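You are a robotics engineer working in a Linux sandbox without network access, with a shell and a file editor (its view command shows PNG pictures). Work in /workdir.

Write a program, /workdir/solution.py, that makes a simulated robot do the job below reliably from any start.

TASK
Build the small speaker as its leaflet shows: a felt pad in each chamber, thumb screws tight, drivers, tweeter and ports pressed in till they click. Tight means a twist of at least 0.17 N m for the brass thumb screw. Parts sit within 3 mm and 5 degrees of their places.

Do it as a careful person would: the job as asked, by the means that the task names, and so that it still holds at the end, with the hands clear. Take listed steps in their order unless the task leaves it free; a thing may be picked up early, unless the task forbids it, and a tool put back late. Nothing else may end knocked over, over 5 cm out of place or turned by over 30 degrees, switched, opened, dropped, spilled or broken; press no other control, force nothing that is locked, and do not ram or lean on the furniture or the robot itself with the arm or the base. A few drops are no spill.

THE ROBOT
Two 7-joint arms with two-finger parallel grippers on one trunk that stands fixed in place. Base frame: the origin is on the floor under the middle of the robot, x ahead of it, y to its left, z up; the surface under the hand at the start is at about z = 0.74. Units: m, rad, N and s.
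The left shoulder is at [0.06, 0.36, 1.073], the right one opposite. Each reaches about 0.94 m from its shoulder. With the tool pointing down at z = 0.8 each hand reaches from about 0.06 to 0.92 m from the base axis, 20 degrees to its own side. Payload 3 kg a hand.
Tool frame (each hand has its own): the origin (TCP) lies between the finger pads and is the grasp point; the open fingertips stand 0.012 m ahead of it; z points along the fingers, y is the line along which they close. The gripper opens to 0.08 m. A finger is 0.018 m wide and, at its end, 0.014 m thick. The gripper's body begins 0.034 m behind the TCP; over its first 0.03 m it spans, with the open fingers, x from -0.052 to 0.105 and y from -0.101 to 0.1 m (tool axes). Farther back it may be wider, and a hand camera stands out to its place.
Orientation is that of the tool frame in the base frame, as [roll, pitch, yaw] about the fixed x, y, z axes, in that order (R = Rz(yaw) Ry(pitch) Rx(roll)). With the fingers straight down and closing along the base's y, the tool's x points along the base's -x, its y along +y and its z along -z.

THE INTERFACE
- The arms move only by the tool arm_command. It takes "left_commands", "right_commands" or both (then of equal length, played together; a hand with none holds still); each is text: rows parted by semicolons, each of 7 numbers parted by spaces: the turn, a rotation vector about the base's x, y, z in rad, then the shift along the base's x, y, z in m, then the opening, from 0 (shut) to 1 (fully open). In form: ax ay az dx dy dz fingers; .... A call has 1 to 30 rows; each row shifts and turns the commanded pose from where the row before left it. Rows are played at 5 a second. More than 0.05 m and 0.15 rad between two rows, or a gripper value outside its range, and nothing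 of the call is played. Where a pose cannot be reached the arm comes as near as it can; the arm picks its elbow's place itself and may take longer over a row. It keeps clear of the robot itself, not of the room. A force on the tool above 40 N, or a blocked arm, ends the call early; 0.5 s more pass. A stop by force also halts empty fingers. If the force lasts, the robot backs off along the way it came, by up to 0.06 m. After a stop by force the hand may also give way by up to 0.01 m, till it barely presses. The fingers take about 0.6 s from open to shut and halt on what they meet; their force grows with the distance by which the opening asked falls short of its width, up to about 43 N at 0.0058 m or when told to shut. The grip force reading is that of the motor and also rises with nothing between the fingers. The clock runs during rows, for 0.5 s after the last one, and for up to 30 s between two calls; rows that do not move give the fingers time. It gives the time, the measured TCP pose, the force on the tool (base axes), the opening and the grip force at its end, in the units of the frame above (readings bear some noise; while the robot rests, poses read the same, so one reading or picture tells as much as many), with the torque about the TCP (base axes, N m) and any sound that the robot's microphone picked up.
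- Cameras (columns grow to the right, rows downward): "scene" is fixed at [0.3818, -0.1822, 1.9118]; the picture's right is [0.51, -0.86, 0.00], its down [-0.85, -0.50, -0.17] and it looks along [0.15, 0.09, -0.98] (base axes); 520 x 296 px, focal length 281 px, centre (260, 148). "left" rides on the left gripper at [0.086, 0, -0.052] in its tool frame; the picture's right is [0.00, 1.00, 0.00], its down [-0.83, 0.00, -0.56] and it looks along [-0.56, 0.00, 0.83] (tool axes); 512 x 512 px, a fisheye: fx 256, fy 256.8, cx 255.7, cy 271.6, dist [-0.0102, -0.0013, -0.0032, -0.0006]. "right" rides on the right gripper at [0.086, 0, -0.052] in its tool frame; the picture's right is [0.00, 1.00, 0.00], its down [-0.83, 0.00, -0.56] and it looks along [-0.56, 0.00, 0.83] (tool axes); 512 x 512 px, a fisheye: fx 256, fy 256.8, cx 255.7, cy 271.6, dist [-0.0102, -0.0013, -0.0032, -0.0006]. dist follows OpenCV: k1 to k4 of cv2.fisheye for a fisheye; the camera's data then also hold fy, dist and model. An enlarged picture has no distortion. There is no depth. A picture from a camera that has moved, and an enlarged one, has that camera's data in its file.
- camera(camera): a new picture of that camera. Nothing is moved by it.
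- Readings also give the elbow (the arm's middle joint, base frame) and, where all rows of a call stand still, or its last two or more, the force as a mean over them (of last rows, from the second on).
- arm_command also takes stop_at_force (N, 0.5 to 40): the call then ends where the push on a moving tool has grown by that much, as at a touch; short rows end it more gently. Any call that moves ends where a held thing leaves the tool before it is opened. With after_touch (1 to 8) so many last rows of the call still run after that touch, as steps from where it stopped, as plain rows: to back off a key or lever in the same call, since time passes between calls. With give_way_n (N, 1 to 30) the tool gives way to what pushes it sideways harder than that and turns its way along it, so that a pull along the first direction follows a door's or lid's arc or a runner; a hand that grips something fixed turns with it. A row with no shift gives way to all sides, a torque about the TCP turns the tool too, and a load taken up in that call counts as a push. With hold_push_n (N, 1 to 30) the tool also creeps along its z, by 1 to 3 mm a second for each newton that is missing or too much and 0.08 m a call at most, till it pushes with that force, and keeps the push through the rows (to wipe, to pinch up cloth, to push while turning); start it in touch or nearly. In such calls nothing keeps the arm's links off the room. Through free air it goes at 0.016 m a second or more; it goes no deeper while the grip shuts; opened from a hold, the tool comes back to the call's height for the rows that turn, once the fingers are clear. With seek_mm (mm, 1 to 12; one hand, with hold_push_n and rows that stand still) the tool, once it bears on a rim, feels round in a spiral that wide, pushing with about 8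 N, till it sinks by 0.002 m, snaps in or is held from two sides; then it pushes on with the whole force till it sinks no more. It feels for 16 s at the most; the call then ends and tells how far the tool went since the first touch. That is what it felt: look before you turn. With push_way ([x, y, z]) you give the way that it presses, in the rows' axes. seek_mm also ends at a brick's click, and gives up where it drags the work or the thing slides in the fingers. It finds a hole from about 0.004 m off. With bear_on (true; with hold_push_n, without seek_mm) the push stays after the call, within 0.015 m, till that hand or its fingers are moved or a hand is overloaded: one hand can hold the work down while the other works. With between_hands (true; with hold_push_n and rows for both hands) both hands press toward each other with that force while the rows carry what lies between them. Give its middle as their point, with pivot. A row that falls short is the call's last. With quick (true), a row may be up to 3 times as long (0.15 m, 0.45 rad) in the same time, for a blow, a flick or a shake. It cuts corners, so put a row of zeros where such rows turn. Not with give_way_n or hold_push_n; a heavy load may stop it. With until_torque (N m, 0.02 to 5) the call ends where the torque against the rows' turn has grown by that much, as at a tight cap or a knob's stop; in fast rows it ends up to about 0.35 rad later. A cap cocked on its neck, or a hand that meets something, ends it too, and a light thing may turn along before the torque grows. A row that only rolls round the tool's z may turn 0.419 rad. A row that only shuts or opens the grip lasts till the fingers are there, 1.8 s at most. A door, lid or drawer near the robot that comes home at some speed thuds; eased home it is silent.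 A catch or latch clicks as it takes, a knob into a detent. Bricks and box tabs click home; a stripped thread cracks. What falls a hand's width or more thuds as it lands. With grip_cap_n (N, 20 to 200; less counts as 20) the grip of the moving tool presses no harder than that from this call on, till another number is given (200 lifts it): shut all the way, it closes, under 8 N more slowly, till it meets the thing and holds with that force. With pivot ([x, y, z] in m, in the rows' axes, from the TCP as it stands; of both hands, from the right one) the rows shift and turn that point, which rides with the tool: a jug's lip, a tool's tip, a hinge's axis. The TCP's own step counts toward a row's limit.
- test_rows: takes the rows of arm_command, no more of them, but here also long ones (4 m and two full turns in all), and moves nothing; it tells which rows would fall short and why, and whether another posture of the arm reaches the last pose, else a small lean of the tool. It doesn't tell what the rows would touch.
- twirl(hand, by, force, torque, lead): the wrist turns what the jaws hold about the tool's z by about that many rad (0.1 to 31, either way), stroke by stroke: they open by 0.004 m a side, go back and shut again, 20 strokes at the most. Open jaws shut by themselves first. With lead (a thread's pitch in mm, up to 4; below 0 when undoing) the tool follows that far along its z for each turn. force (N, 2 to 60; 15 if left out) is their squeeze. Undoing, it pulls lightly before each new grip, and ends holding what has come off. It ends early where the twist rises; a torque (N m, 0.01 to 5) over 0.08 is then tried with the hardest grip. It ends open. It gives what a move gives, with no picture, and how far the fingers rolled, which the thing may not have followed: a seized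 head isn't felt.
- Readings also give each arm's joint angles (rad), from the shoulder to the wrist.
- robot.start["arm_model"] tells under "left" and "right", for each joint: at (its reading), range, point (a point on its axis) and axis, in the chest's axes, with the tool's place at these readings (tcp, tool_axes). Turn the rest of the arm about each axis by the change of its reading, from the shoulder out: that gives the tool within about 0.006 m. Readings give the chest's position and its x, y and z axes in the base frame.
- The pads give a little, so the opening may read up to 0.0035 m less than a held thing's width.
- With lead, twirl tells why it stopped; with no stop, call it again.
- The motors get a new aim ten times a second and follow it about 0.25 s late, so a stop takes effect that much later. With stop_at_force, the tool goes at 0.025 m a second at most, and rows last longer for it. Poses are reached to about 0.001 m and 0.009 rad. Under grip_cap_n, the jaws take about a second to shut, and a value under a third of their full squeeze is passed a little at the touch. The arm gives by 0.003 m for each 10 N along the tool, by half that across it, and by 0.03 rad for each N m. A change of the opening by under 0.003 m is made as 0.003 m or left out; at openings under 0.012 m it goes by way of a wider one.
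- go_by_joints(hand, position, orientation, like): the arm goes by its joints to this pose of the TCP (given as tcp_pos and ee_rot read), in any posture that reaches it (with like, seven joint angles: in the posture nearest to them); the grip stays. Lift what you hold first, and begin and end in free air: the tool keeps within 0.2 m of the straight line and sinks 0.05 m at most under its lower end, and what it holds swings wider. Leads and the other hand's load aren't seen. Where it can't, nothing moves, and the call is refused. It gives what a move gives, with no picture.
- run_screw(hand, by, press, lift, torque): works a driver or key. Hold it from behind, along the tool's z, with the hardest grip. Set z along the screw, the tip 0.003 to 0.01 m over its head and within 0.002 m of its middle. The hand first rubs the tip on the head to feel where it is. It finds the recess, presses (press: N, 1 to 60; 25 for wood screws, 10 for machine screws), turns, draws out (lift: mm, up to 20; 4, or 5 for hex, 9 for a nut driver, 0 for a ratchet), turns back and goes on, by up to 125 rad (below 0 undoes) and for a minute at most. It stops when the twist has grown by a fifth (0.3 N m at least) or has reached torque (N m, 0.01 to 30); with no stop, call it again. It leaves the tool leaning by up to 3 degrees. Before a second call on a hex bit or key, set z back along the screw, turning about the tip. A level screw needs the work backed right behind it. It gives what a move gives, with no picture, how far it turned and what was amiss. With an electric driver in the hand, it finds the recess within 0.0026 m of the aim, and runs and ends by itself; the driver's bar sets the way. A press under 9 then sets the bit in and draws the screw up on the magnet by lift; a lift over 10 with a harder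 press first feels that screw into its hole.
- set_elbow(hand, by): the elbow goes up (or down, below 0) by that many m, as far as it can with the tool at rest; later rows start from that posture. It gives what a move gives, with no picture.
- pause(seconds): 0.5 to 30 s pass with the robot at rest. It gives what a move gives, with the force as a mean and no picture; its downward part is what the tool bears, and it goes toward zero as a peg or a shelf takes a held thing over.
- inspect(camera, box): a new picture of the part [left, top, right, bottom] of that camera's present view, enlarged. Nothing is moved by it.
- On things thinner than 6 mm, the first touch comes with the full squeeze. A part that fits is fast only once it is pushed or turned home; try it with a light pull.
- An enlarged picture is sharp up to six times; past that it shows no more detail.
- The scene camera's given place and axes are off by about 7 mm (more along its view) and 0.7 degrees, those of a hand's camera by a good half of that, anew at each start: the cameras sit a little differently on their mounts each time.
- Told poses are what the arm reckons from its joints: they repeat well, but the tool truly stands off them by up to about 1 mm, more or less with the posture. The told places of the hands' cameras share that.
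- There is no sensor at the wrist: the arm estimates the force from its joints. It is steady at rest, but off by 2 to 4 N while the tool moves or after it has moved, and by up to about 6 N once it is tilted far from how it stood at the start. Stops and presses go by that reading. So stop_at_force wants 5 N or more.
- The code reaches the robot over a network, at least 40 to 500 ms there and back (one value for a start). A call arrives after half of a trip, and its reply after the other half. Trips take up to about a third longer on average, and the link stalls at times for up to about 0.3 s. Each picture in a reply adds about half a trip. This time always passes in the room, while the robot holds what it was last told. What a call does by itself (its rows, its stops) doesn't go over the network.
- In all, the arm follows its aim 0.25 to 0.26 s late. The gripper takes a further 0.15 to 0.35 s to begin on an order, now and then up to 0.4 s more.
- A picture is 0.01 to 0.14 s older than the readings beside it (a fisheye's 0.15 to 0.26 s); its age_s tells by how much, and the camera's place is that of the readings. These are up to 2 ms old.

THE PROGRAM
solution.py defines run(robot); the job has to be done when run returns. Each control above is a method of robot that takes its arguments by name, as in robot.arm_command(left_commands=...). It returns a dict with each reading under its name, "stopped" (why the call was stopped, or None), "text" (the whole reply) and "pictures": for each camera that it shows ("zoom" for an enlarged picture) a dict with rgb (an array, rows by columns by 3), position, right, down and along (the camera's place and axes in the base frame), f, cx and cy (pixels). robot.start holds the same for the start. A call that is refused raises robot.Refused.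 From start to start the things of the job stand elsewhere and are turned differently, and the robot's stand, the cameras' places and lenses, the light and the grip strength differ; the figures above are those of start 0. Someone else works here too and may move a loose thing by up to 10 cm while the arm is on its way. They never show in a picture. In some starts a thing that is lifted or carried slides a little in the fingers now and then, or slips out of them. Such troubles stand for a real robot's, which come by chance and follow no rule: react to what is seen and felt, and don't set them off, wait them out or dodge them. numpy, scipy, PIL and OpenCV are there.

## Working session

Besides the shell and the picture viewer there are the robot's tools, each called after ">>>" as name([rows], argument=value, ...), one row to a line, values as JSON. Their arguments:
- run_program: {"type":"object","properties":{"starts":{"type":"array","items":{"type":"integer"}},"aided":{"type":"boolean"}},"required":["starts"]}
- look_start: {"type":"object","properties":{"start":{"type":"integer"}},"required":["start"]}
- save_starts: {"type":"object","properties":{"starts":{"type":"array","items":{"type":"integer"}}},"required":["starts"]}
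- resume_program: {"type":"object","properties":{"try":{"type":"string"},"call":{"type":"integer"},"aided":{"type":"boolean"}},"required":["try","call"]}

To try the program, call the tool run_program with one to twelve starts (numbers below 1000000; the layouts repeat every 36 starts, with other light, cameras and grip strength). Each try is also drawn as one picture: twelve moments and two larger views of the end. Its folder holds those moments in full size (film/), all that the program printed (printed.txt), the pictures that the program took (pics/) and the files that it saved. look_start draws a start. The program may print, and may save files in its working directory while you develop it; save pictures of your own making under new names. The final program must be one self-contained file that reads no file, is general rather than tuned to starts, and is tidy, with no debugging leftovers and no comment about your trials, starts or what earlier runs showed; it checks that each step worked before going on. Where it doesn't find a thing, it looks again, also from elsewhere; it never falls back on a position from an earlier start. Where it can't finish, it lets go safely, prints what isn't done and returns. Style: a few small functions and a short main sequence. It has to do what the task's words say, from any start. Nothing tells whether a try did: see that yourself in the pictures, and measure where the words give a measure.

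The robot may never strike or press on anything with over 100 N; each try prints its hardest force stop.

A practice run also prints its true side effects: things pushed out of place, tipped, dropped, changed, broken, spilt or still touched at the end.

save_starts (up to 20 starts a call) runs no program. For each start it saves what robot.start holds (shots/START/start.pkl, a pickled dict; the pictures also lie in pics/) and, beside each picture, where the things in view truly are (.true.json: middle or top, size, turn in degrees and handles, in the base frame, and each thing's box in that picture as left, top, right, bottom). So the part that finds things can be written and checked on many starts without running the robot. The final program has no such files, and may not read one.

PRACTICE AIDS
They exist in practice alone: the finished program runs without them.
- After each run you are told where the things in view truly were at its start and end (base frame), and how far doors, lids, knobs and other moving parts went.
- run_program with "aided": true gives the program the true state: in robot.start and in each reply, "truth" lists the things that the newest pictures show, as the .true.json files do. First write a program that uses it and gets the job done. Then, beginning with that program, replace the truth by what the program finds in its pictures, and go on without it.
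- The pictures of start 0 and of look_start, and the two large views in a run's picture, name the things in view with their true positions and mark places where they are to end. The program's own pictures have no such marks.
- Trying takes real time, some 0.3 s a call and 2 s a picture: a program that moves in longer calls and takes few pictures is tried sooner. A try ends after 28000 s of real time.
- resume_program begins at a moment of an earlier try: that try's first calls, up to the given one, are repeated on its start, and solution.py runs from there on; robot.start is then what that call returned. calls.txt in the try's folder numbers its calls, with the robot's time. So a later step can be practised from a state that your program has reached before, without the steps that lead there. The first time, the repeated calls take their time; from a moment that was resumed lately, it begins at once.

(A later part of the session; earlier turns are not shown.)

```bash
cd /workdir && wc -l src/*.py && cat build.sh && cat src/a_geom.py src/b_view.py src/c_fit.py
```

```text
  137 src/a_geom.py
   96 src/b_view.py
  146 src/c_fit.py
  155 src/d_kinds.py
  198 src/e_arm.py
  128 src/f_bench.py
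   74 src/g_move.py
  117 src/h_look.py
  147 src/i_carry.py
  170 src/j_steps.py
   93 src/z_dev.py
   15 src/zz_felt.py
    6 src/zz_learn.py
 1482 total
#!/bin/sh
# build.sh [dev [extra]]
cd /workdir
if [ "$1" = dev ]; then cat src/[a-w]_*.py src/z_dev.py ${2:+src/zz_$2.py} > solution.py; else cat src/[a-w]_*.py > solution.py; fi
python3 -c "import ast;ast.parse(open('solution.py').read())" && wc -l solution.py
"""Builds the small speaker: braces, felt pads, baffle, thumb screws, drivers, tweeter and ports.

The hand cameras find everything. A part that lies the wrong way up is passed from hand to hand.
A part that slips or does not seat is looked for and fetched again.
Units are m, rad and N; a pose is a 4 x 4 matrix in the base frame.
"""
import time
from collections import namedtuple
from copy import copy
from functools import lru_cache
from itertools import islice, product

import cv2
import numpy as np
from scipy.optimize import least_squares
from scipy.spatial import cKDTree
from scipy.spatial.transform import Rotation

PI = np.pi
X, Y, UP = np.eye(3)
TABLE, FLOOR, RIM = 0.74, 0.749, 0.84  # heights of the table and of the cabinet's floor and rim


class Mishap(Exception):
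    """A step went wrong in a way that another attempt may mend."""


class Missing(Exception):
    """A step cannot be done."""


# ---------------------------------------------------------------- frames

def rot(v):
    return cv2.Rodrigues(np.asarray(v, float))[0]


def rotvec(R):
    return Rotation.from_matrix(R).as_rotvec()


def unit(v):
    return v / np.maximum(np.linalg.norm(v, axis=-1, keepdims=True), 1e-12)


def dist(a, b):
    return float(np.linalg.norm(np.asarray(a) - b))


def angle(a, b):
    return float(np.arccos(np.clip(np.dot(a, b), -1, 1)))


def swing(a, b):
    """The shortest turn from direction a to direction b."""
    return unit(np.cross(a, b)) * angle(a, b)


def wrap(a, period=2 * PI):
    return (a + period / 2) % period - period / 2


def heading(v):
    return np.arctan2(v[1], v[0])


def compass(n):
    return np.arange(n) * 2 * PI / n


def frame(p=(0, 0, 0), turn=(0, 0, 0)):
    """turn is a rotation vector or a matrix."""
    T = np.eye(4)
    T[:3, :3], T[:3, 3] = turn if np.ndim(turn) == 2 else rot(turn), p
    return T


def level(x, y, z, yaw=0.0):
    return frame((x, y, z), UP * yaw)


def tool(p, yaw, lean=0.0):
    """Fingers down, hand camera towards yaw; a lean above 0 lifts the camera's side."""
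    return frame(p, rot(UP * yaw) @ np.diag([1.0, -1.0, -1.0]) @ rot(Y * lean))


def along(p, axis):
    """A frame at p whose z is the given axis."""
    z = unit(np.asarray(axis, float))
    y = unit(np.cross(z, UP if abs(z[2]) < 0.9 else X))
    return frame(p, np.c_[np.cross(y, z), y, z])


def at(T, points):
    return np.asarray(points) @ T[:3, :3].T + T[:3, 3]


def inv(T):
    return frame(-T[:3, 3] @ T[:3, :3], T[:3, :3].T)


def shifted(T, d):
    return frame(T[:3, 3] + d, T[:3, :3])


def backed(T, d):
    return shifted(T, -d * T[:3, 2])


def nudged(T, x, about):
    """T shifted by x[:3] and turned by x[3:], both in the frame about."""
    return about @ frame(x[:3], x[3:6]) @ inv(about) @ T


def grid(T, half, step):
    """Points of the xy plane of T; columns follow x and rows follow y."""
    x, y = np.meshgrid(*(np.arange(-round(h / step), round(h / step) + 1) * step for h in np.broadcast_to(half, 2)))
    return at(T, np.dstack([x, y, 0 * x]))


def block(low, high, step=0.008):
    """Points on the faces of a box."""
    axes = [np.linspace(a, b, int((b - a) / step) + 2) for a, b in zip(low, high)]
    points = np.stack(np.meshgrid(*axes), -1).reshape(-1, 3)
    return points[((points == low) | (points == high)).any(1)]


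def tiles(T, low, high):
    """A box as a list of small boxes, each given by its corners."""
    cuts = [np.linspace(a, b, int((b - a) / 0.115) + 2) for a, b in zip(low[:2], high[:2])]
    return [at(T, list(product(x, y, (low[2], high[2])))) for x, y in product(*(zip(c, c[1:]) for c in cuts))]


def circle(z, radius, n=24):
    return np.c_[radius * np.cos(compass(n)), radius * np.sin(compass(n)), np.full(n, z)]


# ---------------------------------------------------------------- pictures

def lookup(image, uv):
    uv = uv.astype(np.float32)
    return cv2.remap(image, uv[..., 0].copy(), uv[..., 1].copy(), cv2.INTER_LINEAR)


class Camera:
    """What is learnt about one hand camera: how it sits on its mount, and the table's tint in it."""

    def __init__(self):
        self.mount, self.wood = np.zeros(6), np.zeros(3, np.float32)


class View:
    """One picture. clear is 1 where nothing is known to be in the way."""

    def __init__(self, picture, camera):
        u, _, vt = np.linalg.svd(np.c_[picture['right'], picture['down'], picture['along']])
        self.camera, self.told = camera, frame(picture['position'], u @ vt)
        self.focal = np.array([picture['f'], picture.get('fy', picture['f'])])
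        self.centre, self.lens = np.array([picture['cx'], picture['cy']]), picture.get('dist')
        rgb = cv2.GaussianBlur(picture['rgb'].astype(np.float32), (0, 0), 0.7)
        r, g, b = np.log(cv2.split(rgb + 6))
        self.tint = np.dstack([r - b, g - (r + b) / 2, (r + g + b) / 3])  # warmth, green, light
        self.glare = (rgb[..., :2].min(2) > 246).astype(np.float32)
        self.shade = {'light': rgb.mean(2), 'warmth': 100 * (r - b)}
        self.clear = np.zeros(r.shape, np.float32)
        self.clear[3:-3, 3:-3] = 1
        if self.lens is not None:
            self.clear *= cv2.circle(0 * self.clear, tuple(self.centre.astype(int).tolist()), 266, 1, -1)
        self.settle()

    def settle(self):
        self.T = self.told @ frame(self.camera.mount[:3], self.camera.mount[3:])
        self.eye = self.T[:3, 3]

    def project(self, points):
        c = (np.asarray(points) - self.eye) @ self.T[:3, :3]
        if self.lens is None:
            return c[..., :2] / np.maximum(c[..., 2:], 1e-3) * self.focal + self.centre
        r = np.maximum(np.hypot(c[..., 0], c[..., 1]), 1e-9)
        off = np.arctan2(r, c[..., 2])
        bent = off * np.polyval([*self.lens[::-1], 1], np.minimum(off, 1.5) ** 2)
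        return c[..., :2] * (bent / r)[..., None] * self.focal + self.centre

    def sample(self, image, points):
        return lookup(image, self.project(points))

    def without(self, *bodies):
        """This view with the given convex bodies (clouds of points) blotted out."""
        other = copy(self)
        other.clear = self.clear.copy()
        for points in bodies:
            points = points[unit(points - self.eye) @ self.T[:3, 2] > 0.05]
            if len(points):
                hull = cv2.convexHull(self.project(points).round().astype(np.int32))
                cv2.drawContours(cv2.fillConvexPoly(other.clear, hull, 0), [hull], 0, 0, 3)
        return other

    def signs(self, points, blur=0):
        """How much the points look like each stuff, from -1 to 1, and whether they are in sight."""
        uv = self.project(points)
        warmth, green, light = cv2.split(lookup(self.tint, uv) - self.camera.wood)
        clear = (lookup(self.clear, uv) > 0.99).astype(np.float32)
        if blur:
            light -= cv2.GaussianBlur(light * clear, (0, 0), blur) / (cv2.GaussianBlur(clear, (0, 0), blur) + 1e-6)
        elif clear.any():
            light -= np.percentile(light[clear > 0], 70)
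        grey = np.minimum(-warmth / 0.08 - 2.5, light / 0.2 + 5)
        signs = {'grey': grey, 'black': np.maximum(grey, (-light - 2 * warmth - 0.85) / 0.3),
                 'brass': np.maximum(np.minimum(green / 0.03 - 2, warmth / 0.05 + 6), np.minimum(light / 0.1 - 4, 0)),
                 'red': np.minimum(-green / 0.02 - 1.5, warmth / 0.05 + 5)}
        sure = clear * (1 - lookup(self.glare, uv))
        return {stuff: np.clip(sign, -1, 1) * sure for stuff, sign in signs.items()}, clear

    def worth(self, points):
        """Near, steep views are worth most."""
        ray = self.eye - points
        return np.maximum(ray[..., 2], 0) / (ray ** 2).sum(-1)


def best_views(views, point, n=3):
    """The n views that show the surroundings of the point best."""
    patch = grid(frame(point), 0.02, 0.01)
    sight = [v.sample(v.clear, patch).mean() for v in views]
    ranked = sorted((-v.worth(point) * s, i) for i, (v, s) in enumerate(zip(views, sight)) if s > 0.5)
    return [views[i] for _, i in ranked[:n]]


def peaks(score, n, apart):
    """Row and column of the n highest peaks."""
    tops = np.argwhere((score >= cv2.dilate(score, np.ones((2 * apart + 1,) * 2))) & (score > 0))
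    return sorted(map(tuple, tops), key=lambda i: -score[i])[:n]


# ---------------------------------------------------------------- flat things, by their edges
# An edge model has one row for each point: its place, the way the edge runs, the way to its bright
# side (zero if either side may be), and the normal of a face that must be in sight for it to show.

RED = np.eye(12)[8]  # added to a row, it asks for a red surface there instead of an edge


def line(a, b, bright=(0, 0, 0), face=UP, step=0.004):
    run = np.subtract(b, a)
    n = max(2, int(np.linalg.norm(run) / step))
    return np.c_[a + np.outer((np.arange(n) + 0.5) / n, run), np.tile(np.r_[unit(run), bright, face], (n, 1))]


def ring(x, y, z, radius, bright=1):
    """bright is 1 for a bright outside and -1 for a bright inside."""
    out = circle(0, 1, 12 + 4 * int(radius / 0.004))
    return np.c_[out * radius + [x, y, z], np.cross(UP, out), bright * out, np.tile(UP, (len(out), 1))]


def oblong(hx, hy, z, bright, cut=0.003, wall=0):
    """wall is -1 for the edge of a wall that faces inward."""
    sides = []
    for out, h, half in ((X, hx, Y * (hy - cut)), (Y, hy, X * (hx - cut))):
        for way in (out, -out):
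            middle = way * h + UP * z
            sides.append(line(middle - half, middle + half, way * bright, way * wall if wall else UP))
    return np.vstack(sides)


def turned(edges, T):
    return np.c_[at(T, edges[:, :3]), (edges[:, 3:].reshape(-1, 3) @ T[:3, :3].T).reshape(-1, 9)]


def edge_hits(view, edges, reach, shade):
    """Looks for each edge within reach: which are in sight, which are found, where, their normals, and how many face the view."""
    points, run, bright, face = np.split(edges, 4, axis=1)
    uv = view.project(points)
    normal = unit(view.project(points + 1e-3 * run) - uv)[:, ::-1] * [-1, 1]
    across = np.cross(run, unit(view.eye - points))
    across = np.where(bright.any(1)[:, None], bright, unit(across))
    scale = (normal * (view.project(points + 1e-3 * across) - uv)).sum(1) * 1e3
    normal *= np.sign(scale)[:, None]
    steps = np.linspace(-1, 1, 25)
    s = steps * np.maximum(reach * np.abs(scale), 1.5)[:, None]
    P, d = uv[:, None] + s[..., None] * normal[:, None], 0.7 * normal[:, None]
    rise = lookup(view.shade[shade], P + d) - lookup(view.shade[shade], P - d)
    rise = np.where(bright.any(1)[:, None], rise, np.abs(rise))
    i, k = np.arange(len(uv)), np.argmax(rise * (1 - 0.3 * steps ** 2), 1)
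    weight = np.clip(rise - 0.7 * rise[i, k, None], 0, None) * (np.abs(s - s[i, k, None]) < 2)
    offset = (weight * s).sum(1) / np.maximum(weight.sum(1), 1e-9)
    facing = (face * unit(view.eye - points)).sum(1) > 0.12
    seen = facing & (lookup(view.clear, uv[None])[0] > 0.99)
    return seen, seen & (rise[i, k] > 5) & (k > 0) & (k < 24), uv + offset[:, None] * normal, normal, facing.sum()


def fit_edges(views, edges, place, spread, reach, shade='light'):
    """Fits the numbers x of the pose place(x), each likely within its spread of 0.

    Returns x and the share of the edges in sight that were found where the fit puts them."""
    x, spread = np.zeros(len(spread)), np.array(spread)
    if not views:
        return x, 0
    for reach in np.geomspace(reach, 0.0015, 4):
        placed = turned(edges, place(x))
        hits = [edge_hits(v, placed, reach, shade) for v in views]

        def misses(x):
            points = at(place(x), edges[:, :3])
            return np.concatenate([((v.project(points[ok]) - uv[ok]) * n[ok]).sum(1) for v, (_, ok, uv, n, _) in zip(views, hits)])

        soft = max(0.4, reach * 300)
        x = least_squares(lambda x: np.r_[soft * np.arctan(misses(x) / soft), 0.3 * x / spread], x, x_scale=spread, max_nfev=12).x
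    return x, (np.abs(misses(x)) < 1).sum() / max(sum(hit[0].sum() for hit in hits), 0.6 * hits[0][4], 20)


def sweep(views, edges, plane, half, yaws, shade, step=0.002):
    """The poses on a level plane where the edges match the views best."""
    r = int(np.hypot(*edges[:, :2].T).max() / step) + 1
    points = grid(plane, np.add(half, r * step), step)
    evidence, total = np.zeros(points.shape), 1e-6
    for view in views:
        image, (signs, clear) = view.sample(view.shade[shade], points), view.signs(points)
        slope = np.dstack([cv2.Sobel(image, -1, 1, 0), cv2.Sobel(image, -1, 0, 1)])
        weight = (cv2.erode(clear, np.ones((3, 3))) * view.worth(points))[..., None]
        evidence += weight * np.dstack([slope / (np.linalg.norm(slope, axis=2)[..., None] + 60), signs['red'] + 1])
        total = total + weight
    evidence, points = cv2.GaussianBlur((evidence / total).astype(np.float32), (0, 0), 1), points[r:-r, r:-r]
    best, best_yaw = np.zeros(points.shape[:2], np.float32), 0
    for yaw in yaws:
        placed, stencil = turned(edges, level(0, 0, 0, yaw)), np.zeros((2 * r + 1, 2 * r + 1, 3), np.float32)
        np.add.at(stencil, tuple((placed[:, 1::-1] / step + r).round().astype(int).T), placed[:, 6:9])
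        score = cv2.matchTemplate(evidence, stencil, cv2.TM_CCORR)
        best, best_yaw = np.maximum(score, best), np.where(score > best, yaw, best_yaw)
    return [frame(points[i], plane[:3, :3] @ rot(UP * best_yaw[i])) for i in peaks(best, 5, 5)]


# ---------------------------------------------------------------- round things, by their outlines

class Patch:
    """What one view shows round a point, as a small picture without distortion. The ground hides what is below it."""
    HALF = 80

    def __init__(self, view, point, half, ground=0):
        T, self.ground = along(point, point - view.eye), [-9, -9, ground]
        self.signs, _ = view.signs(grid(T, half, half / self.HALF))
        self.eye, self.axes, self.focal = view.eye, T[:3, :3], dist(point, view.eye) * self.HALF / half

    def paint(self, pieces, T):
        """A mask for each stuff of the pieces, which are listed from tail to head."""
        eye = at(inv(T), self.eye)
        labels, stuffs = np.zeros((2 * self.HALF + 1,) * 2, np.uint8), [None]
        for stuff, points in sorted(pieces, key=lambda piece: -abs(piece[1][:, 2].mean() - eye[2])):
            c = (np.maximum(at(T, points), self.ground) - self.eye) @ self.axes
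            hull = cv2.convexHull((16 * (c[:, :2] / c[:, 2:] * self.focal + self.HALF)).astype(np.int32))
            stuffs += [stuff] * (stuff not in stuffs)
            cv2.fillConvexPoly(labels, hull, stuffs.index(stuff), shift=4)
        return {stuff: labels == k for k, stuff in enumerate(stuffs) if stuff in self.signs}, labels

    def score(self, pieces, T):
        return sum(self.signs[stuff][mask].sum() for stuff, mask in self.paint(pieces, T)[0].items())

    def tally(self, pieces, T):
        """Pixels that agree with the pose less those that do not (in a band round it, too), those in sight, and all."""
        masks, labels = self.paint(pieces, T)
        band = (cv2.dilate(labels, np.ones((15, 15))) > 0) & (labels == 0)
        signs = np.concatenate([self.signs[stuff][mask] for stuff, mask in masks.items()])
        spill = np.max([self.signs[stuff][band] for stuff in masks], 0).clip(0)
        return signs.sum() - spill.sum(), np.count_nonzero(signs), len(signs)


def climb(score, steps):
    """Pattern search for the numbers with the best score; the steps are halved after each round."""
    x = np.zeros(len(steps))
    best = score(x)
    for size in 0.5 ** np.arange(4):
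        moves = [sign * size * step for step in np.diag(steps) if step.any() for sign in (1, -1)]
        for _ in range(12):
            start = x
            for move in moves:
                if (tried := score(x + move)) > best:
                    x, best = x + move, tried
            if x is start:
                break
    return x
```

```bash
cd /workdir && cat src/d_kinds.py src/e_arm.py
```

```text
# ---------------------------------------------------------------- kinds of things
# A thing's frame lies in its top, with z up as it sits in the speaker.

# How freely a fit may shift and turn a thing that lies flat, that lies anyhow, and that is in the fingers.
FLAT, FREE, HELD = np.array([[1, 1, 0.05, 0.02, 0.02, 1], [1, 1, 1, 1, 1, 1], [1, 0.3, 1, 0.1, 1, 0.2]])

# G is the tool's pose in the part's frame and jaws the opening before the grip.
# With a final grip the part can be put in its seat.
Grip = namedtuple('Grip', 'G width jaws final')


def pinches(T, width, depth, yaws, leans, final=False, play=0.02):
    """Grips on the origin of T, which lies this deep ahead of the TCP."""
    return [Grip(T @ backed(tool(0, yaw, np.radians(lean)), depth), width, min(width + play, 0.08), final and lean > -25)
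            for lean in leans for yaw in yaws]


class Round:
    """A turned part. Its profile lists (stuff, z, radius, z, radius) for each piece; at tilts it can rest."""

    def __init__(self, name, profile, tilts, head, stem=None, good=0.45):
        self.name, self.tilts, self.good, self.turns = name, np.radians(tilts), good, compass(24)
        self.pieces = [(stuff, np.r_[circle(a, ra), circle(b, rb)]) for stuff, a, ra, b, rb in profile]
        self.points = np.vstack([points for _, points in self.pieces])
        self.length = -self.points[:, 2].min()
        self.middle = -UP * self.length / 2
        self.size = np.linalg.norm(self.points - self.middle, axis=1).max()
        self.grips = pinches(frame(UP * head[0]), head[1], 0.006, self.turns, range(-50, 41, 10), True)
        if stem:
            self.grips += pinches(frame(UP * stem[0]), stem[1], 0.004, self.turns, range(150, 301, 15))

    def fit(self, views, T, free, about=None, ground=0):
        """The best pose near T, and how well it agrees with the views."""
        middle = at(T, self.middle)
        about = frame(middle) if about is None else about
        patches = [Patch(v, middle, self.size * 1.2 + 0.008, ground) for v in views]
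        steps = free * (free > 0.25) * np.repeat([0.003, 0.003 / self.size], 3)
        moved = nudged(T, climb(lambda x: sum(p.score(self.pieces, nudged(T, x, about)) for p in patches), steps), about)
        agree, seen, area = np.array([(0, 0, 2)] + [p.tally(self.pieces, moved) for p in patches]).T
        return frame(moved[:3, 3], rot(swing(T[:3, 2], moved[:3, 2])) @ T[:3, :3]), agree.sum() / max(seen.sum(), 0.6 * area.max())

    def guesses(self, views, plane, half):
        """Likely poses on a level plane, or sunk into a hole in it."""
        points = grid(shifted(plane, UP * self.length * 0.4), half, 0.003)
        likeness, total = 0, 1e-6
        for view in views:
            signs, clear = view.signs(points, blur=15)
            like = np.max([signs.get(stuff, -clear) for stuff, _ in self.pieces], 0).clip(0)
            likeness, total = likeness + like * view.worth(points) ** 2, total + clear * view.worth(points) ** 2
        near, far = (cv2.GaussianBlur(likeness / total, (0, 0), k * self.size / 0.003) for k in (0.4, 1.2))
        for i in peaks(near - far - 0.04, 16, 5):
            spot = np.r_[points[i][:2], plane[2, 3]]
            for tilt in self.tilts:
                for yaw in compass(8 if np.sin(tilt) > 0.2 else 1):
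                    T = level(0, 0, 0, yaw) @ frame(turn=Y * tilt) @ frame(-self.middle)
                    yield shifted(T, spot - UP * at(T, self.points)[:, 2].min())
            if spot[2] > TABLE + 0.02:
                yield frame(spot + UP * 0.014)


class Plate:
    """A thing with straight edges, in a box from low to high. Its faces list the ways that it may lie:
    the turn from upright, the height of its top face over the ground, and that face's edges."""

    def __init__(self, name, low, high, edges, faces=None, grips=(), good=0.55, shade='light'):
        self.name, self.edges, self.grips, self.good, self.shade = name, edges, list(grips), good, shade
        self.low, self.high, self.points, self.turns = low, high, block(low, high), compass(2)
        self.middle, self.size, self.length = np.add(low, high) / 2, dist(low, high) / 2, -low[2]
        self.faces = faces or [(frame(), self.length, edges)]

    def fit(self, views, T, free, about=None, ground=0):
        about = frame(at(T, self.middle)) if about is None else about
        spread = free * np.repeat([0.008, 0.008 / self.size], 3)
        x, share = fit_edges(views, self.edges, lambda x: nudged(T, x, about), spread, 0.005, self.shade)
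        return nudged(T, x, about), share

    def guesses(self, views, plane, half):
        for lying, height, edges in self.faces:
            yaws = np.arange(0, PI, 0.003 / self.size)
            for T in sweep(views, edges, shifted(plane, UP * height), half, yaws, self.shade):
                yield T @ lying


def brace_edges():
    corners = np.array([[0.0455, 0.038], [0.0515, 0.032]])
    half = np.r_[corners, corners[::-1] * [1, -1]]
    outline = np.insert(np.r_[half, -half], 1, 0, axis=1) - UP * 0.038
    edges = [turned(ring(0, 0, 0.0045, 0.02, 0), frame(-UP * 0.038, X * side * PI / 2)) for side in (1, -1)]
    for a, b in zip(outline, np.roll(outline, -1, 0)):
        out = unit(np.cross(b - a, Y))
        edges += [line(a + side * 0.0045, b + side * 0.0045, face=unit(0.5 * side + out), step=0.006) for side in (Y, -Y)]
        edges += [line(end - Y * 0.003, end + Y * 0.003, face=out, step=0.0014) for end in (a, b)]
    return np.vstack(edges)


def brace_grips():
    """Across its top edge, or from either face through the window."""
    grips = pinches(frame(-UP * 0.006), 0.009, 0, compass(2), range(-20, 31, 10), True)
    for x, side in product((0.036, -0.036), (1, -1)):
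        grips += pinches(frame((x, 0, -0.038), X * side * PI / 2), 0.0315, 0.009, (PI / 2, -PI / 2), (0, 15), play=0.014)
    return grips


SCREW_SEATS = [(x * 0.131, y * 0.041) for x, y in ((1, 1), (1, -1), (-1, -1), (-1, 1))]
HOLES = [(0, 0.0215), (0.074, 0.029), (-0.074, 0.029), (0.1275, 0.016), (-0.1275, 0.016)]  # place, gasket radius

CABINET = Plate('cabinet', (-0.16, -0.07, -0.1), (0.16, 0.07, 0), np.vstack(
    [ring(x, y, -0.012, 0.0028) for x, y in SCREW_SEATS]
    + [oblong(0.1426, 0.0527, -0.012, 1, cut=0.026), oblong(0.1531, 0.0632, 0, 1, wall=-1),
       oblong(0.1531, 0.0632, -0.012, -1, wall=-1)]), good=0.72,
    faces=[(frame(), 0.1, np.vstack([oblong(0.15, 0.06, 0, 0) + RED, oblong(0.145, 0.055, 0, 0) + RED, oblong(0.162, 0.072, 0, 0) - RED]
                                    + [ring(x, y, 0, 0.005, 0) - RED / 2 for x, y in SCREW_SEATS]))])
BAFFLE = Plate('baffle', (-0.152, -0.062, -0.012), (0.152, 0.062, 0), np.vstack(
    [ring(x, y, 0, 0.003) for x, y in SCREW_SEATS] + [ring(x, 0, 0, r) for x, r in HOLES]
    + [oblong(0.152, 0.062, 0, -1)]), grips=[
    grip for x in (0.0329, -0.0329)
    for grip in pinches(frame((x, 0, -0.005)), 0.034, 0.006, (PI / 2, -PI / 2), range(-20, 31, 10), True, 0.012)])
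BRACE = Plate('brace', (-0.0515, -0.0045, -0.076), (0.0515, 0.0045, 0), brace_edges(), grips=brace_grips(), good=0.45, faces=[
    (frame(), 0.085, oblong(0.0455, 0.0045, 0, -1, cut=0)),
    (frame((0, -0.038, -0.0045), X * PI / 2), 0.009, np.r_[oblong(0.0515, 0.038, 0, -1), ring(0, 0, 0, 0.02)])])
HOLDER = Plate('holder', (-0.085, -0.0425, -0.025), (0.085, 0.0425, 0), oblong(0.085, 0.0425, 0, -1), good=0.75)
LEAFLET = Plate('leaflet', (-0.21, 0, 0), (0.21, 0.002, 0.002), np.vstack(
    [line(-X * 0.21, X * 0.21, Y, step=0.008)] + [line(s * 0.21, s * 0.21 + [0, -0.05, 0.1], s) for s in (X, -X)]),
    good=0.45, shade='warmth')

FELT = Round('felt pad', [('grey', 0, 0.027, 0, 0.027), ('black', 0, 0.027, -0.02, 0.027)],
             (0, 90), head=(-0.01, 0.054), good=0.65)
SCREW = Round('thumb screw', [('brass', 0, 0.011, -0.01, 0.011), ('brass', -0.01, 0.006, -0.014, 0.006),
                              ('brass', -0.014, 0.0025, -0.032, 0.0025)],
              (90, 180), head=(-0.005, 0.022), stem=(-0.025, 0.005))
DRIVER = Round('driver', [('brass', 0.001, 0.019, 0.001, 0.019), ('black', 0, 0.03, -0.01, 0.03),
                          ('black', -0.01, 0.025, -0.029, 0.02), ('black', -0.029, 0.022, -0.043, 0.022)],
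               (0, 76, 180), head=(-0.005, 0.06), stem=(-0.036, 0.044))
TWEETER = Round('tweeter', [('black', 0.002, 0.009, 0.001, 0.011), ('grey', 0, 0.023, 0, 0.023),
                            ('mirror', 0, 0.023, -0.01, 0.023), ('mirror', -0.01, 0.0175, -0.024, 0.014)],
                (0, 66, 173), head=(-0.005, 0.046), stem=(-0.024, 0.033), good=0.6)
PORT = Round('port', [('black', 0, 0.017, -0.008, 0.017), ('black', -0.008, 0.0125, -0.051, 0.0115)],
             (83, 0, 180), head=(-0.004, 0.034), stem=(-0.033, 0.024), good=0.6)


def distinct(kind, found):
    """Of (merit, pose) pairs that lie at one place only the best; best first."""
    kept = []
    for merit, T in sorted(found, key=lambda pair: -pair[0]):
        if all(dist(at(T, kind.middle), at(other, kind.middle)) > max(0.02, kind.size / 2) for _, other in kept):
            kept.append((merit, T))
    return kept


def find(kind, views, plane, half):
    """All that looks like this kind on a level plane, as (merit, pose), best first."""
    return distinct(kind, [kind.fit(best_views(views, at(T, kind.middle)), T, FLAT, ground=plane[2, 3])[::-1]
                           for T in kind.guesses(views, plane, half)])


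# ---------------------------------------------------------------- the arms

STILL = [np.zeros(6)] * 2


@lru_cache(None)
def hand(jaws):
    """Points on a hand with its jaws this far open, one cloud for each convex piece, fingers first."""
    finger = ((0.009, 0.014, -0.006, 0.012), (0.011, 0.02, -0.02, -0.006), (0.012, 0.026, -0.034, -0.02))
    return [block((-x, jaws / 2, low), (x, jaws / 2 + thick, high), 0.005) * [1, side, 1]
            for x, thick, low, high in finger for side in (1, -1)] + [
        block((-0.022, -0.102, -0.05), (0.022, 0.102, -0.034)), block((-0.034, -0.102, -0.1), (0.034, 0.102, -0.05), 0.012),
        block((-0.054, -0.018, -0.1), (-0.03, 0.018, -0.046)), block((0.02, -0.018, -0.1), (0.075, 0.018, -0.06)),
        block((0.073, -0.018, -0.09), (0.11, 0.018, -0.038)),
        np.vstack([circle(z, 0.085, 48) for z in np.linspace(-0.1, -0.25, 8)])]


class Chain:
    """The joints of one arm."""
    REST = np.array([0, 0.2, 0, 1.9, 0, 1.0, -0.8])
    PULL = np.array([0.05, 0.05, 0.5, 0.05, 0.25, 0.05, 0.01])

    def __init__(self, start, side):
        model = start['arm_model'][side]
        chest = frame(start['chest position'], np.array(start['chest axes']).T)
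        self.zero = np.array(model['at'])
        self.points, self.axes = at(chest, model['point']), unit(np.array(model['axis']) @ chest[:3, :3].T)
        self.tcp = chest @ frame(model['tcp'], np.array(model['tool_axes']).T)
        self.low, self.high = (np.array(model['range']) + [0.12, -0.12]).T
        self.low[3] = 0.65

    def forward(self, q):
        T, points, axes = np.eye(4), [], []
        for point, axis, turn in zip(self.points, self.axes, q - self.zero):
            points.append(at(T, point))
            axes.append(T[:3, :3] @ axis)
            R = rot(axis * turn)
            T = T @ frame(point - R @ point, R)
        return T @ self.tcp, np.array(points), np.array(axes)

    def stretch(self, goal):
        """The distance from the shoulder to the wrist."""
        return dist(at(goal, -UP * 0.207), self.points[0])

    def joints(self, goal):
        """An elbow-up posture for the tool pose, or None if it is out of easy reach."""
        if self.stretch(goal) > 0.81:
            return None
        q = self.REST.copy()
        q[0] = heading(goal[:3, 3] - self.points[0]) * self.axes[0, 2]
        T, _, axes = self.forward(q)
        q[6] += rotvec(goal[:3, :3] @ T[:3, :3].T @ rot(swing(goal[:3, 2], T[:3, 2]))) @ axes[6]
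        for step in range(40):
            T, points, axes = self.forward(q)
            miss = np.r_[goal[:3, 3] - T[:3, 3], 0.3 * rotvec(goal[:3, :3] @ T[:3, :3].T)]
            J = np.r_[np.cross(axes, T[:3, 3] - points).T, 0.3 * axes.T]
            back = J.T @ np.linalg.inv(J @ J.T + 1e-4 * np.eye(6))
            dq = back @ miss + (step < 30) * (np.eye(7) - back @ J) @ (self.PULL * (self.REST - q))
            q += dq / max(1, np.abs(dq).max() / 0.4)
            q[6] = self.REST[6] + wrap(q[6] - self.REST[6])
            q[:6] = np.clip(q, self.low, self.high)[:6]
        return q if np.linalg.norm(miss) < 5e-4 and self.low[6] < q[6] < self.high[6] else None

    def turning(self, q, start, goal):
        """The tool's orientation at each share of the way, rolling the way that the wrist can."""
        way = [self.forward(step)[0][:3, :3] for step in np.linspace(q, self.joints(goal), 12)]
        rolled = sum(rotvec(a.T @ b)[2] for a, b in zip(way, way[1:]))
        lean = swing(start[:3, 2], goal[:3, 2])
        roll = rolled + wrap(rotvec((rot(lean) @ start[:3, :3]).T @ goal[:3, :3])[2] - rolled)
        return lambda share: rot(share * lean) @ start[:3, :3] @ rot(UP * share * roll), abs(roll) + np.linalg.norm(lean)


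class Arm:
    """One arm. load is the kind of part that it holds, and held that part's pose in the tool's frame."""

    def __init__(self, robot, side):
        self.robot, self.side, self.chain, self.camera = robot, side, Chain(robot.start, side), Camera()
        self.home = tool((0.36, 0.42 if side == 'left' else -0.42, 1.08), PI)
        self.jaws, self.width, self.loose = 0.08, 0, 0.08  # openings: as asked, on the load, and to let it go
        self.load, self.held, self.let_go_at = None, None, None
        self.note(robot.start)
        self.lens = View(robot.start['pictures'][side], self.camera)
        self.perch = inv(self.T) @ self.lens.told

    def note(self, reply, aim=None):
        """Takes in a reply. aim is the pose that was asked for; it counts if the tool got there."""
        p, euler, self.q, self.opening = (np.array(reply[f'{self.side}_{name}'])
                                          for name in ('tcp_pos', 'ee_rot', 'joint angles', 'opening'))
        self.p, self.T = p, frame(p, Rotation.from_euler('xyz', euler).as_matrix())
        self.stopped, self.text = reply['stopped'], reply['text']
        self.off = np.inf if aim is None or self.stopped else max(dist(aim[:3, 3], p), 0.07 * dist(aim[:3, :3], self.T[:3, :3]))
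        self.aim = aim if self.off < 0.003 else self.T

    def call(self, control, aim=None, **arguments):
        try:
            self.note(getattr(self.robot, control)(**arguments), aim)
        except self.robot.Refused as why:
            raise Mishap(f'the {self.side} arm refused: {why}')
        if self.load and self.opening < max(self.width - 0.008, self.jaws + 0.002):
            raise Mishap(f'the {self.drop().name} slipped out')

    def drop(self):
        """Notes that the load is no longer held, and where it was."""
        kind, self.load, self.let_go_at = self.load, None, self.T @ self.held
        return kind

    def play(self, steps, aim=None, **options):
        rows = ';'.join(' '.join(f'{v:.6f}' for v in (*step, self.jaws / 0.08)) for step in steps)
        self.call('arm_command', aim, **{self.side + '_commands': rows}, **options)

    def follow(self, poses, pace=0.035, **options):
        """Moves the tool straight from pose to pose."""
        rows = []
        for a, b in zip([self.aim] + poses, poses):
            step = np.r_[rotvec(b[:3, :3] @ a[:3, :3].T), b[:3, 3] - a[:3, 3]]
            n = int(max(np.linalg.norm(step[3:]) / pace, np.linalg.norm(step[:3]) / 0.14)) + 1
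            rows += [(step / n, frame(a[:3, 3] + step[3:] * k / n, rot(step[:3] * k / n) @ a[:3, :3])) for k in range(1, n + 1)]
        for k in range(0, len(rows), 29):
            steps, aims = zip(*rows[k:k + 29])
            self.play([*steps, np.zeros(6)], aims[-1], **options)
            if self.off > 0.02:
                break

    def move(self, *poses):
        """A move through free air, which has to arrive."""
        self.follow(list(poses))
        if 0.003 <= self.off < 0.02:
            self.follow([poses[-1]])
        if self.off > 0.006:
            raise Mishap(f'the {self.side} arm fell short')

    def feel(self, goal, force=8):
        """A slow move that ends at a touch."""
        self.follow([goal], pace=0.005, stop_at_force=force)

    def set_jaws(self, width):
        self.jaws = width
        self.play(STILL, self.aim)

    def grasp(self, kind, T, grip):
        """Shuts the jaws on the part at T, on felt only part of the way. A grip of width 0 takes any width."""
        self.set_jaws(0.6 * grip.width if kind is FELT else 0)
        least = self.jaws + 0.002 if kind is FELT else max(grip.width - 0.005, 0.0015)
        if not least < self.opening < (grip.width or 0.07) + 0.003:
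            self.let_go_at = T
            raise Mishap(f'the grip on the {kind.name} failed')
        self.load, self.held, self.width = kind, inv(self.T) @ T, float(self.opening)
        self.loose = min((grip.width or grip.jaws) + 0.01, 0.08)

    def release(self, more=0.0):
        self.drop()
        self.set_jaws(min(self.loose + more, 0.08))

    def go_by_joints(self, goal):
        self.call('go_by_joints', goal, hand=self.side, position=goal[:3, 3].tolist(),
                  orientation=Rotation.from_matrix(goal[:3, :3]).as_euler('xyz').tolist(),
                  like=self.chain.joints(goal).tolist())

    def shape(self):
        """Points on the hand and its load, in the tool's frame."""
        jaws = self.width if self.load else max(self.jaws, float(self.opening))
        return np.vstack(hand(round(jaws, 3)) + ([at(self.held, self.load.points)] if self.load else []))

    def picture(self, control, name, **arguments):
        """A new view, with the hand blotted out."""
        time.sleep(0.3)
        view = View(getattr(self.robot, control)(camera=self.side, **arguments)['pictures'][name], self.camera)
        if name == self.side:
            view.clear[415:] = 0
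        return view.without(*(at(self.T, piece) for piece in hand(round(float(self.opening), 3))[:6]))

    def look(self):
        return self.picture('camera', self.side)

    def zoom(self, kind, T):
        """A view of the part at T, enlarged if it is a small one."""
        if isinstance(kind, Plate):
            return self.look()
        self.lens.told = self.T @ self.perch
        self.lens.settle()
        uv = self.lens.project(at(T, kind.middle) + (kind.size * 1.3 + 0.01) * np.r_[np.eye(3), -np.eye(3)])
        middle, half = uv.mean(0), max(np.ptp(uv, axis=0).max() / 2, 42)
        return self.picture('inspect', 'zoom', box=np.clip(np.r_[middle - half, middle + half], 0, 512).astype(int).tolist())

    def check_load(self):
        """Sees how the part now sits in the fingers."""
        kind, T = self.load, self.T @ self.held
        if kind is FELT:
            return
        view = self.zoom(kind, T)
        slides = [0 * HELD] + [way * size * np.eye(6)[k] for k, size in ((0, 0.006), (2, 0.006), (4, 0.2)) for way in (1, -1)]
        fits = [kind.fit([view], nudged(T, slide, self.T), HELD, about=self.T) for slide in slides]
        T, merit = max(fits, key=lambda fit: fit[1] + 0.06 * (fit is fits[0]))
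        if merit < 0.3:
            raise Mishap(f'the {kind.name} has shifted in the fingers')
        self.held = inv(self.T) @ T
```

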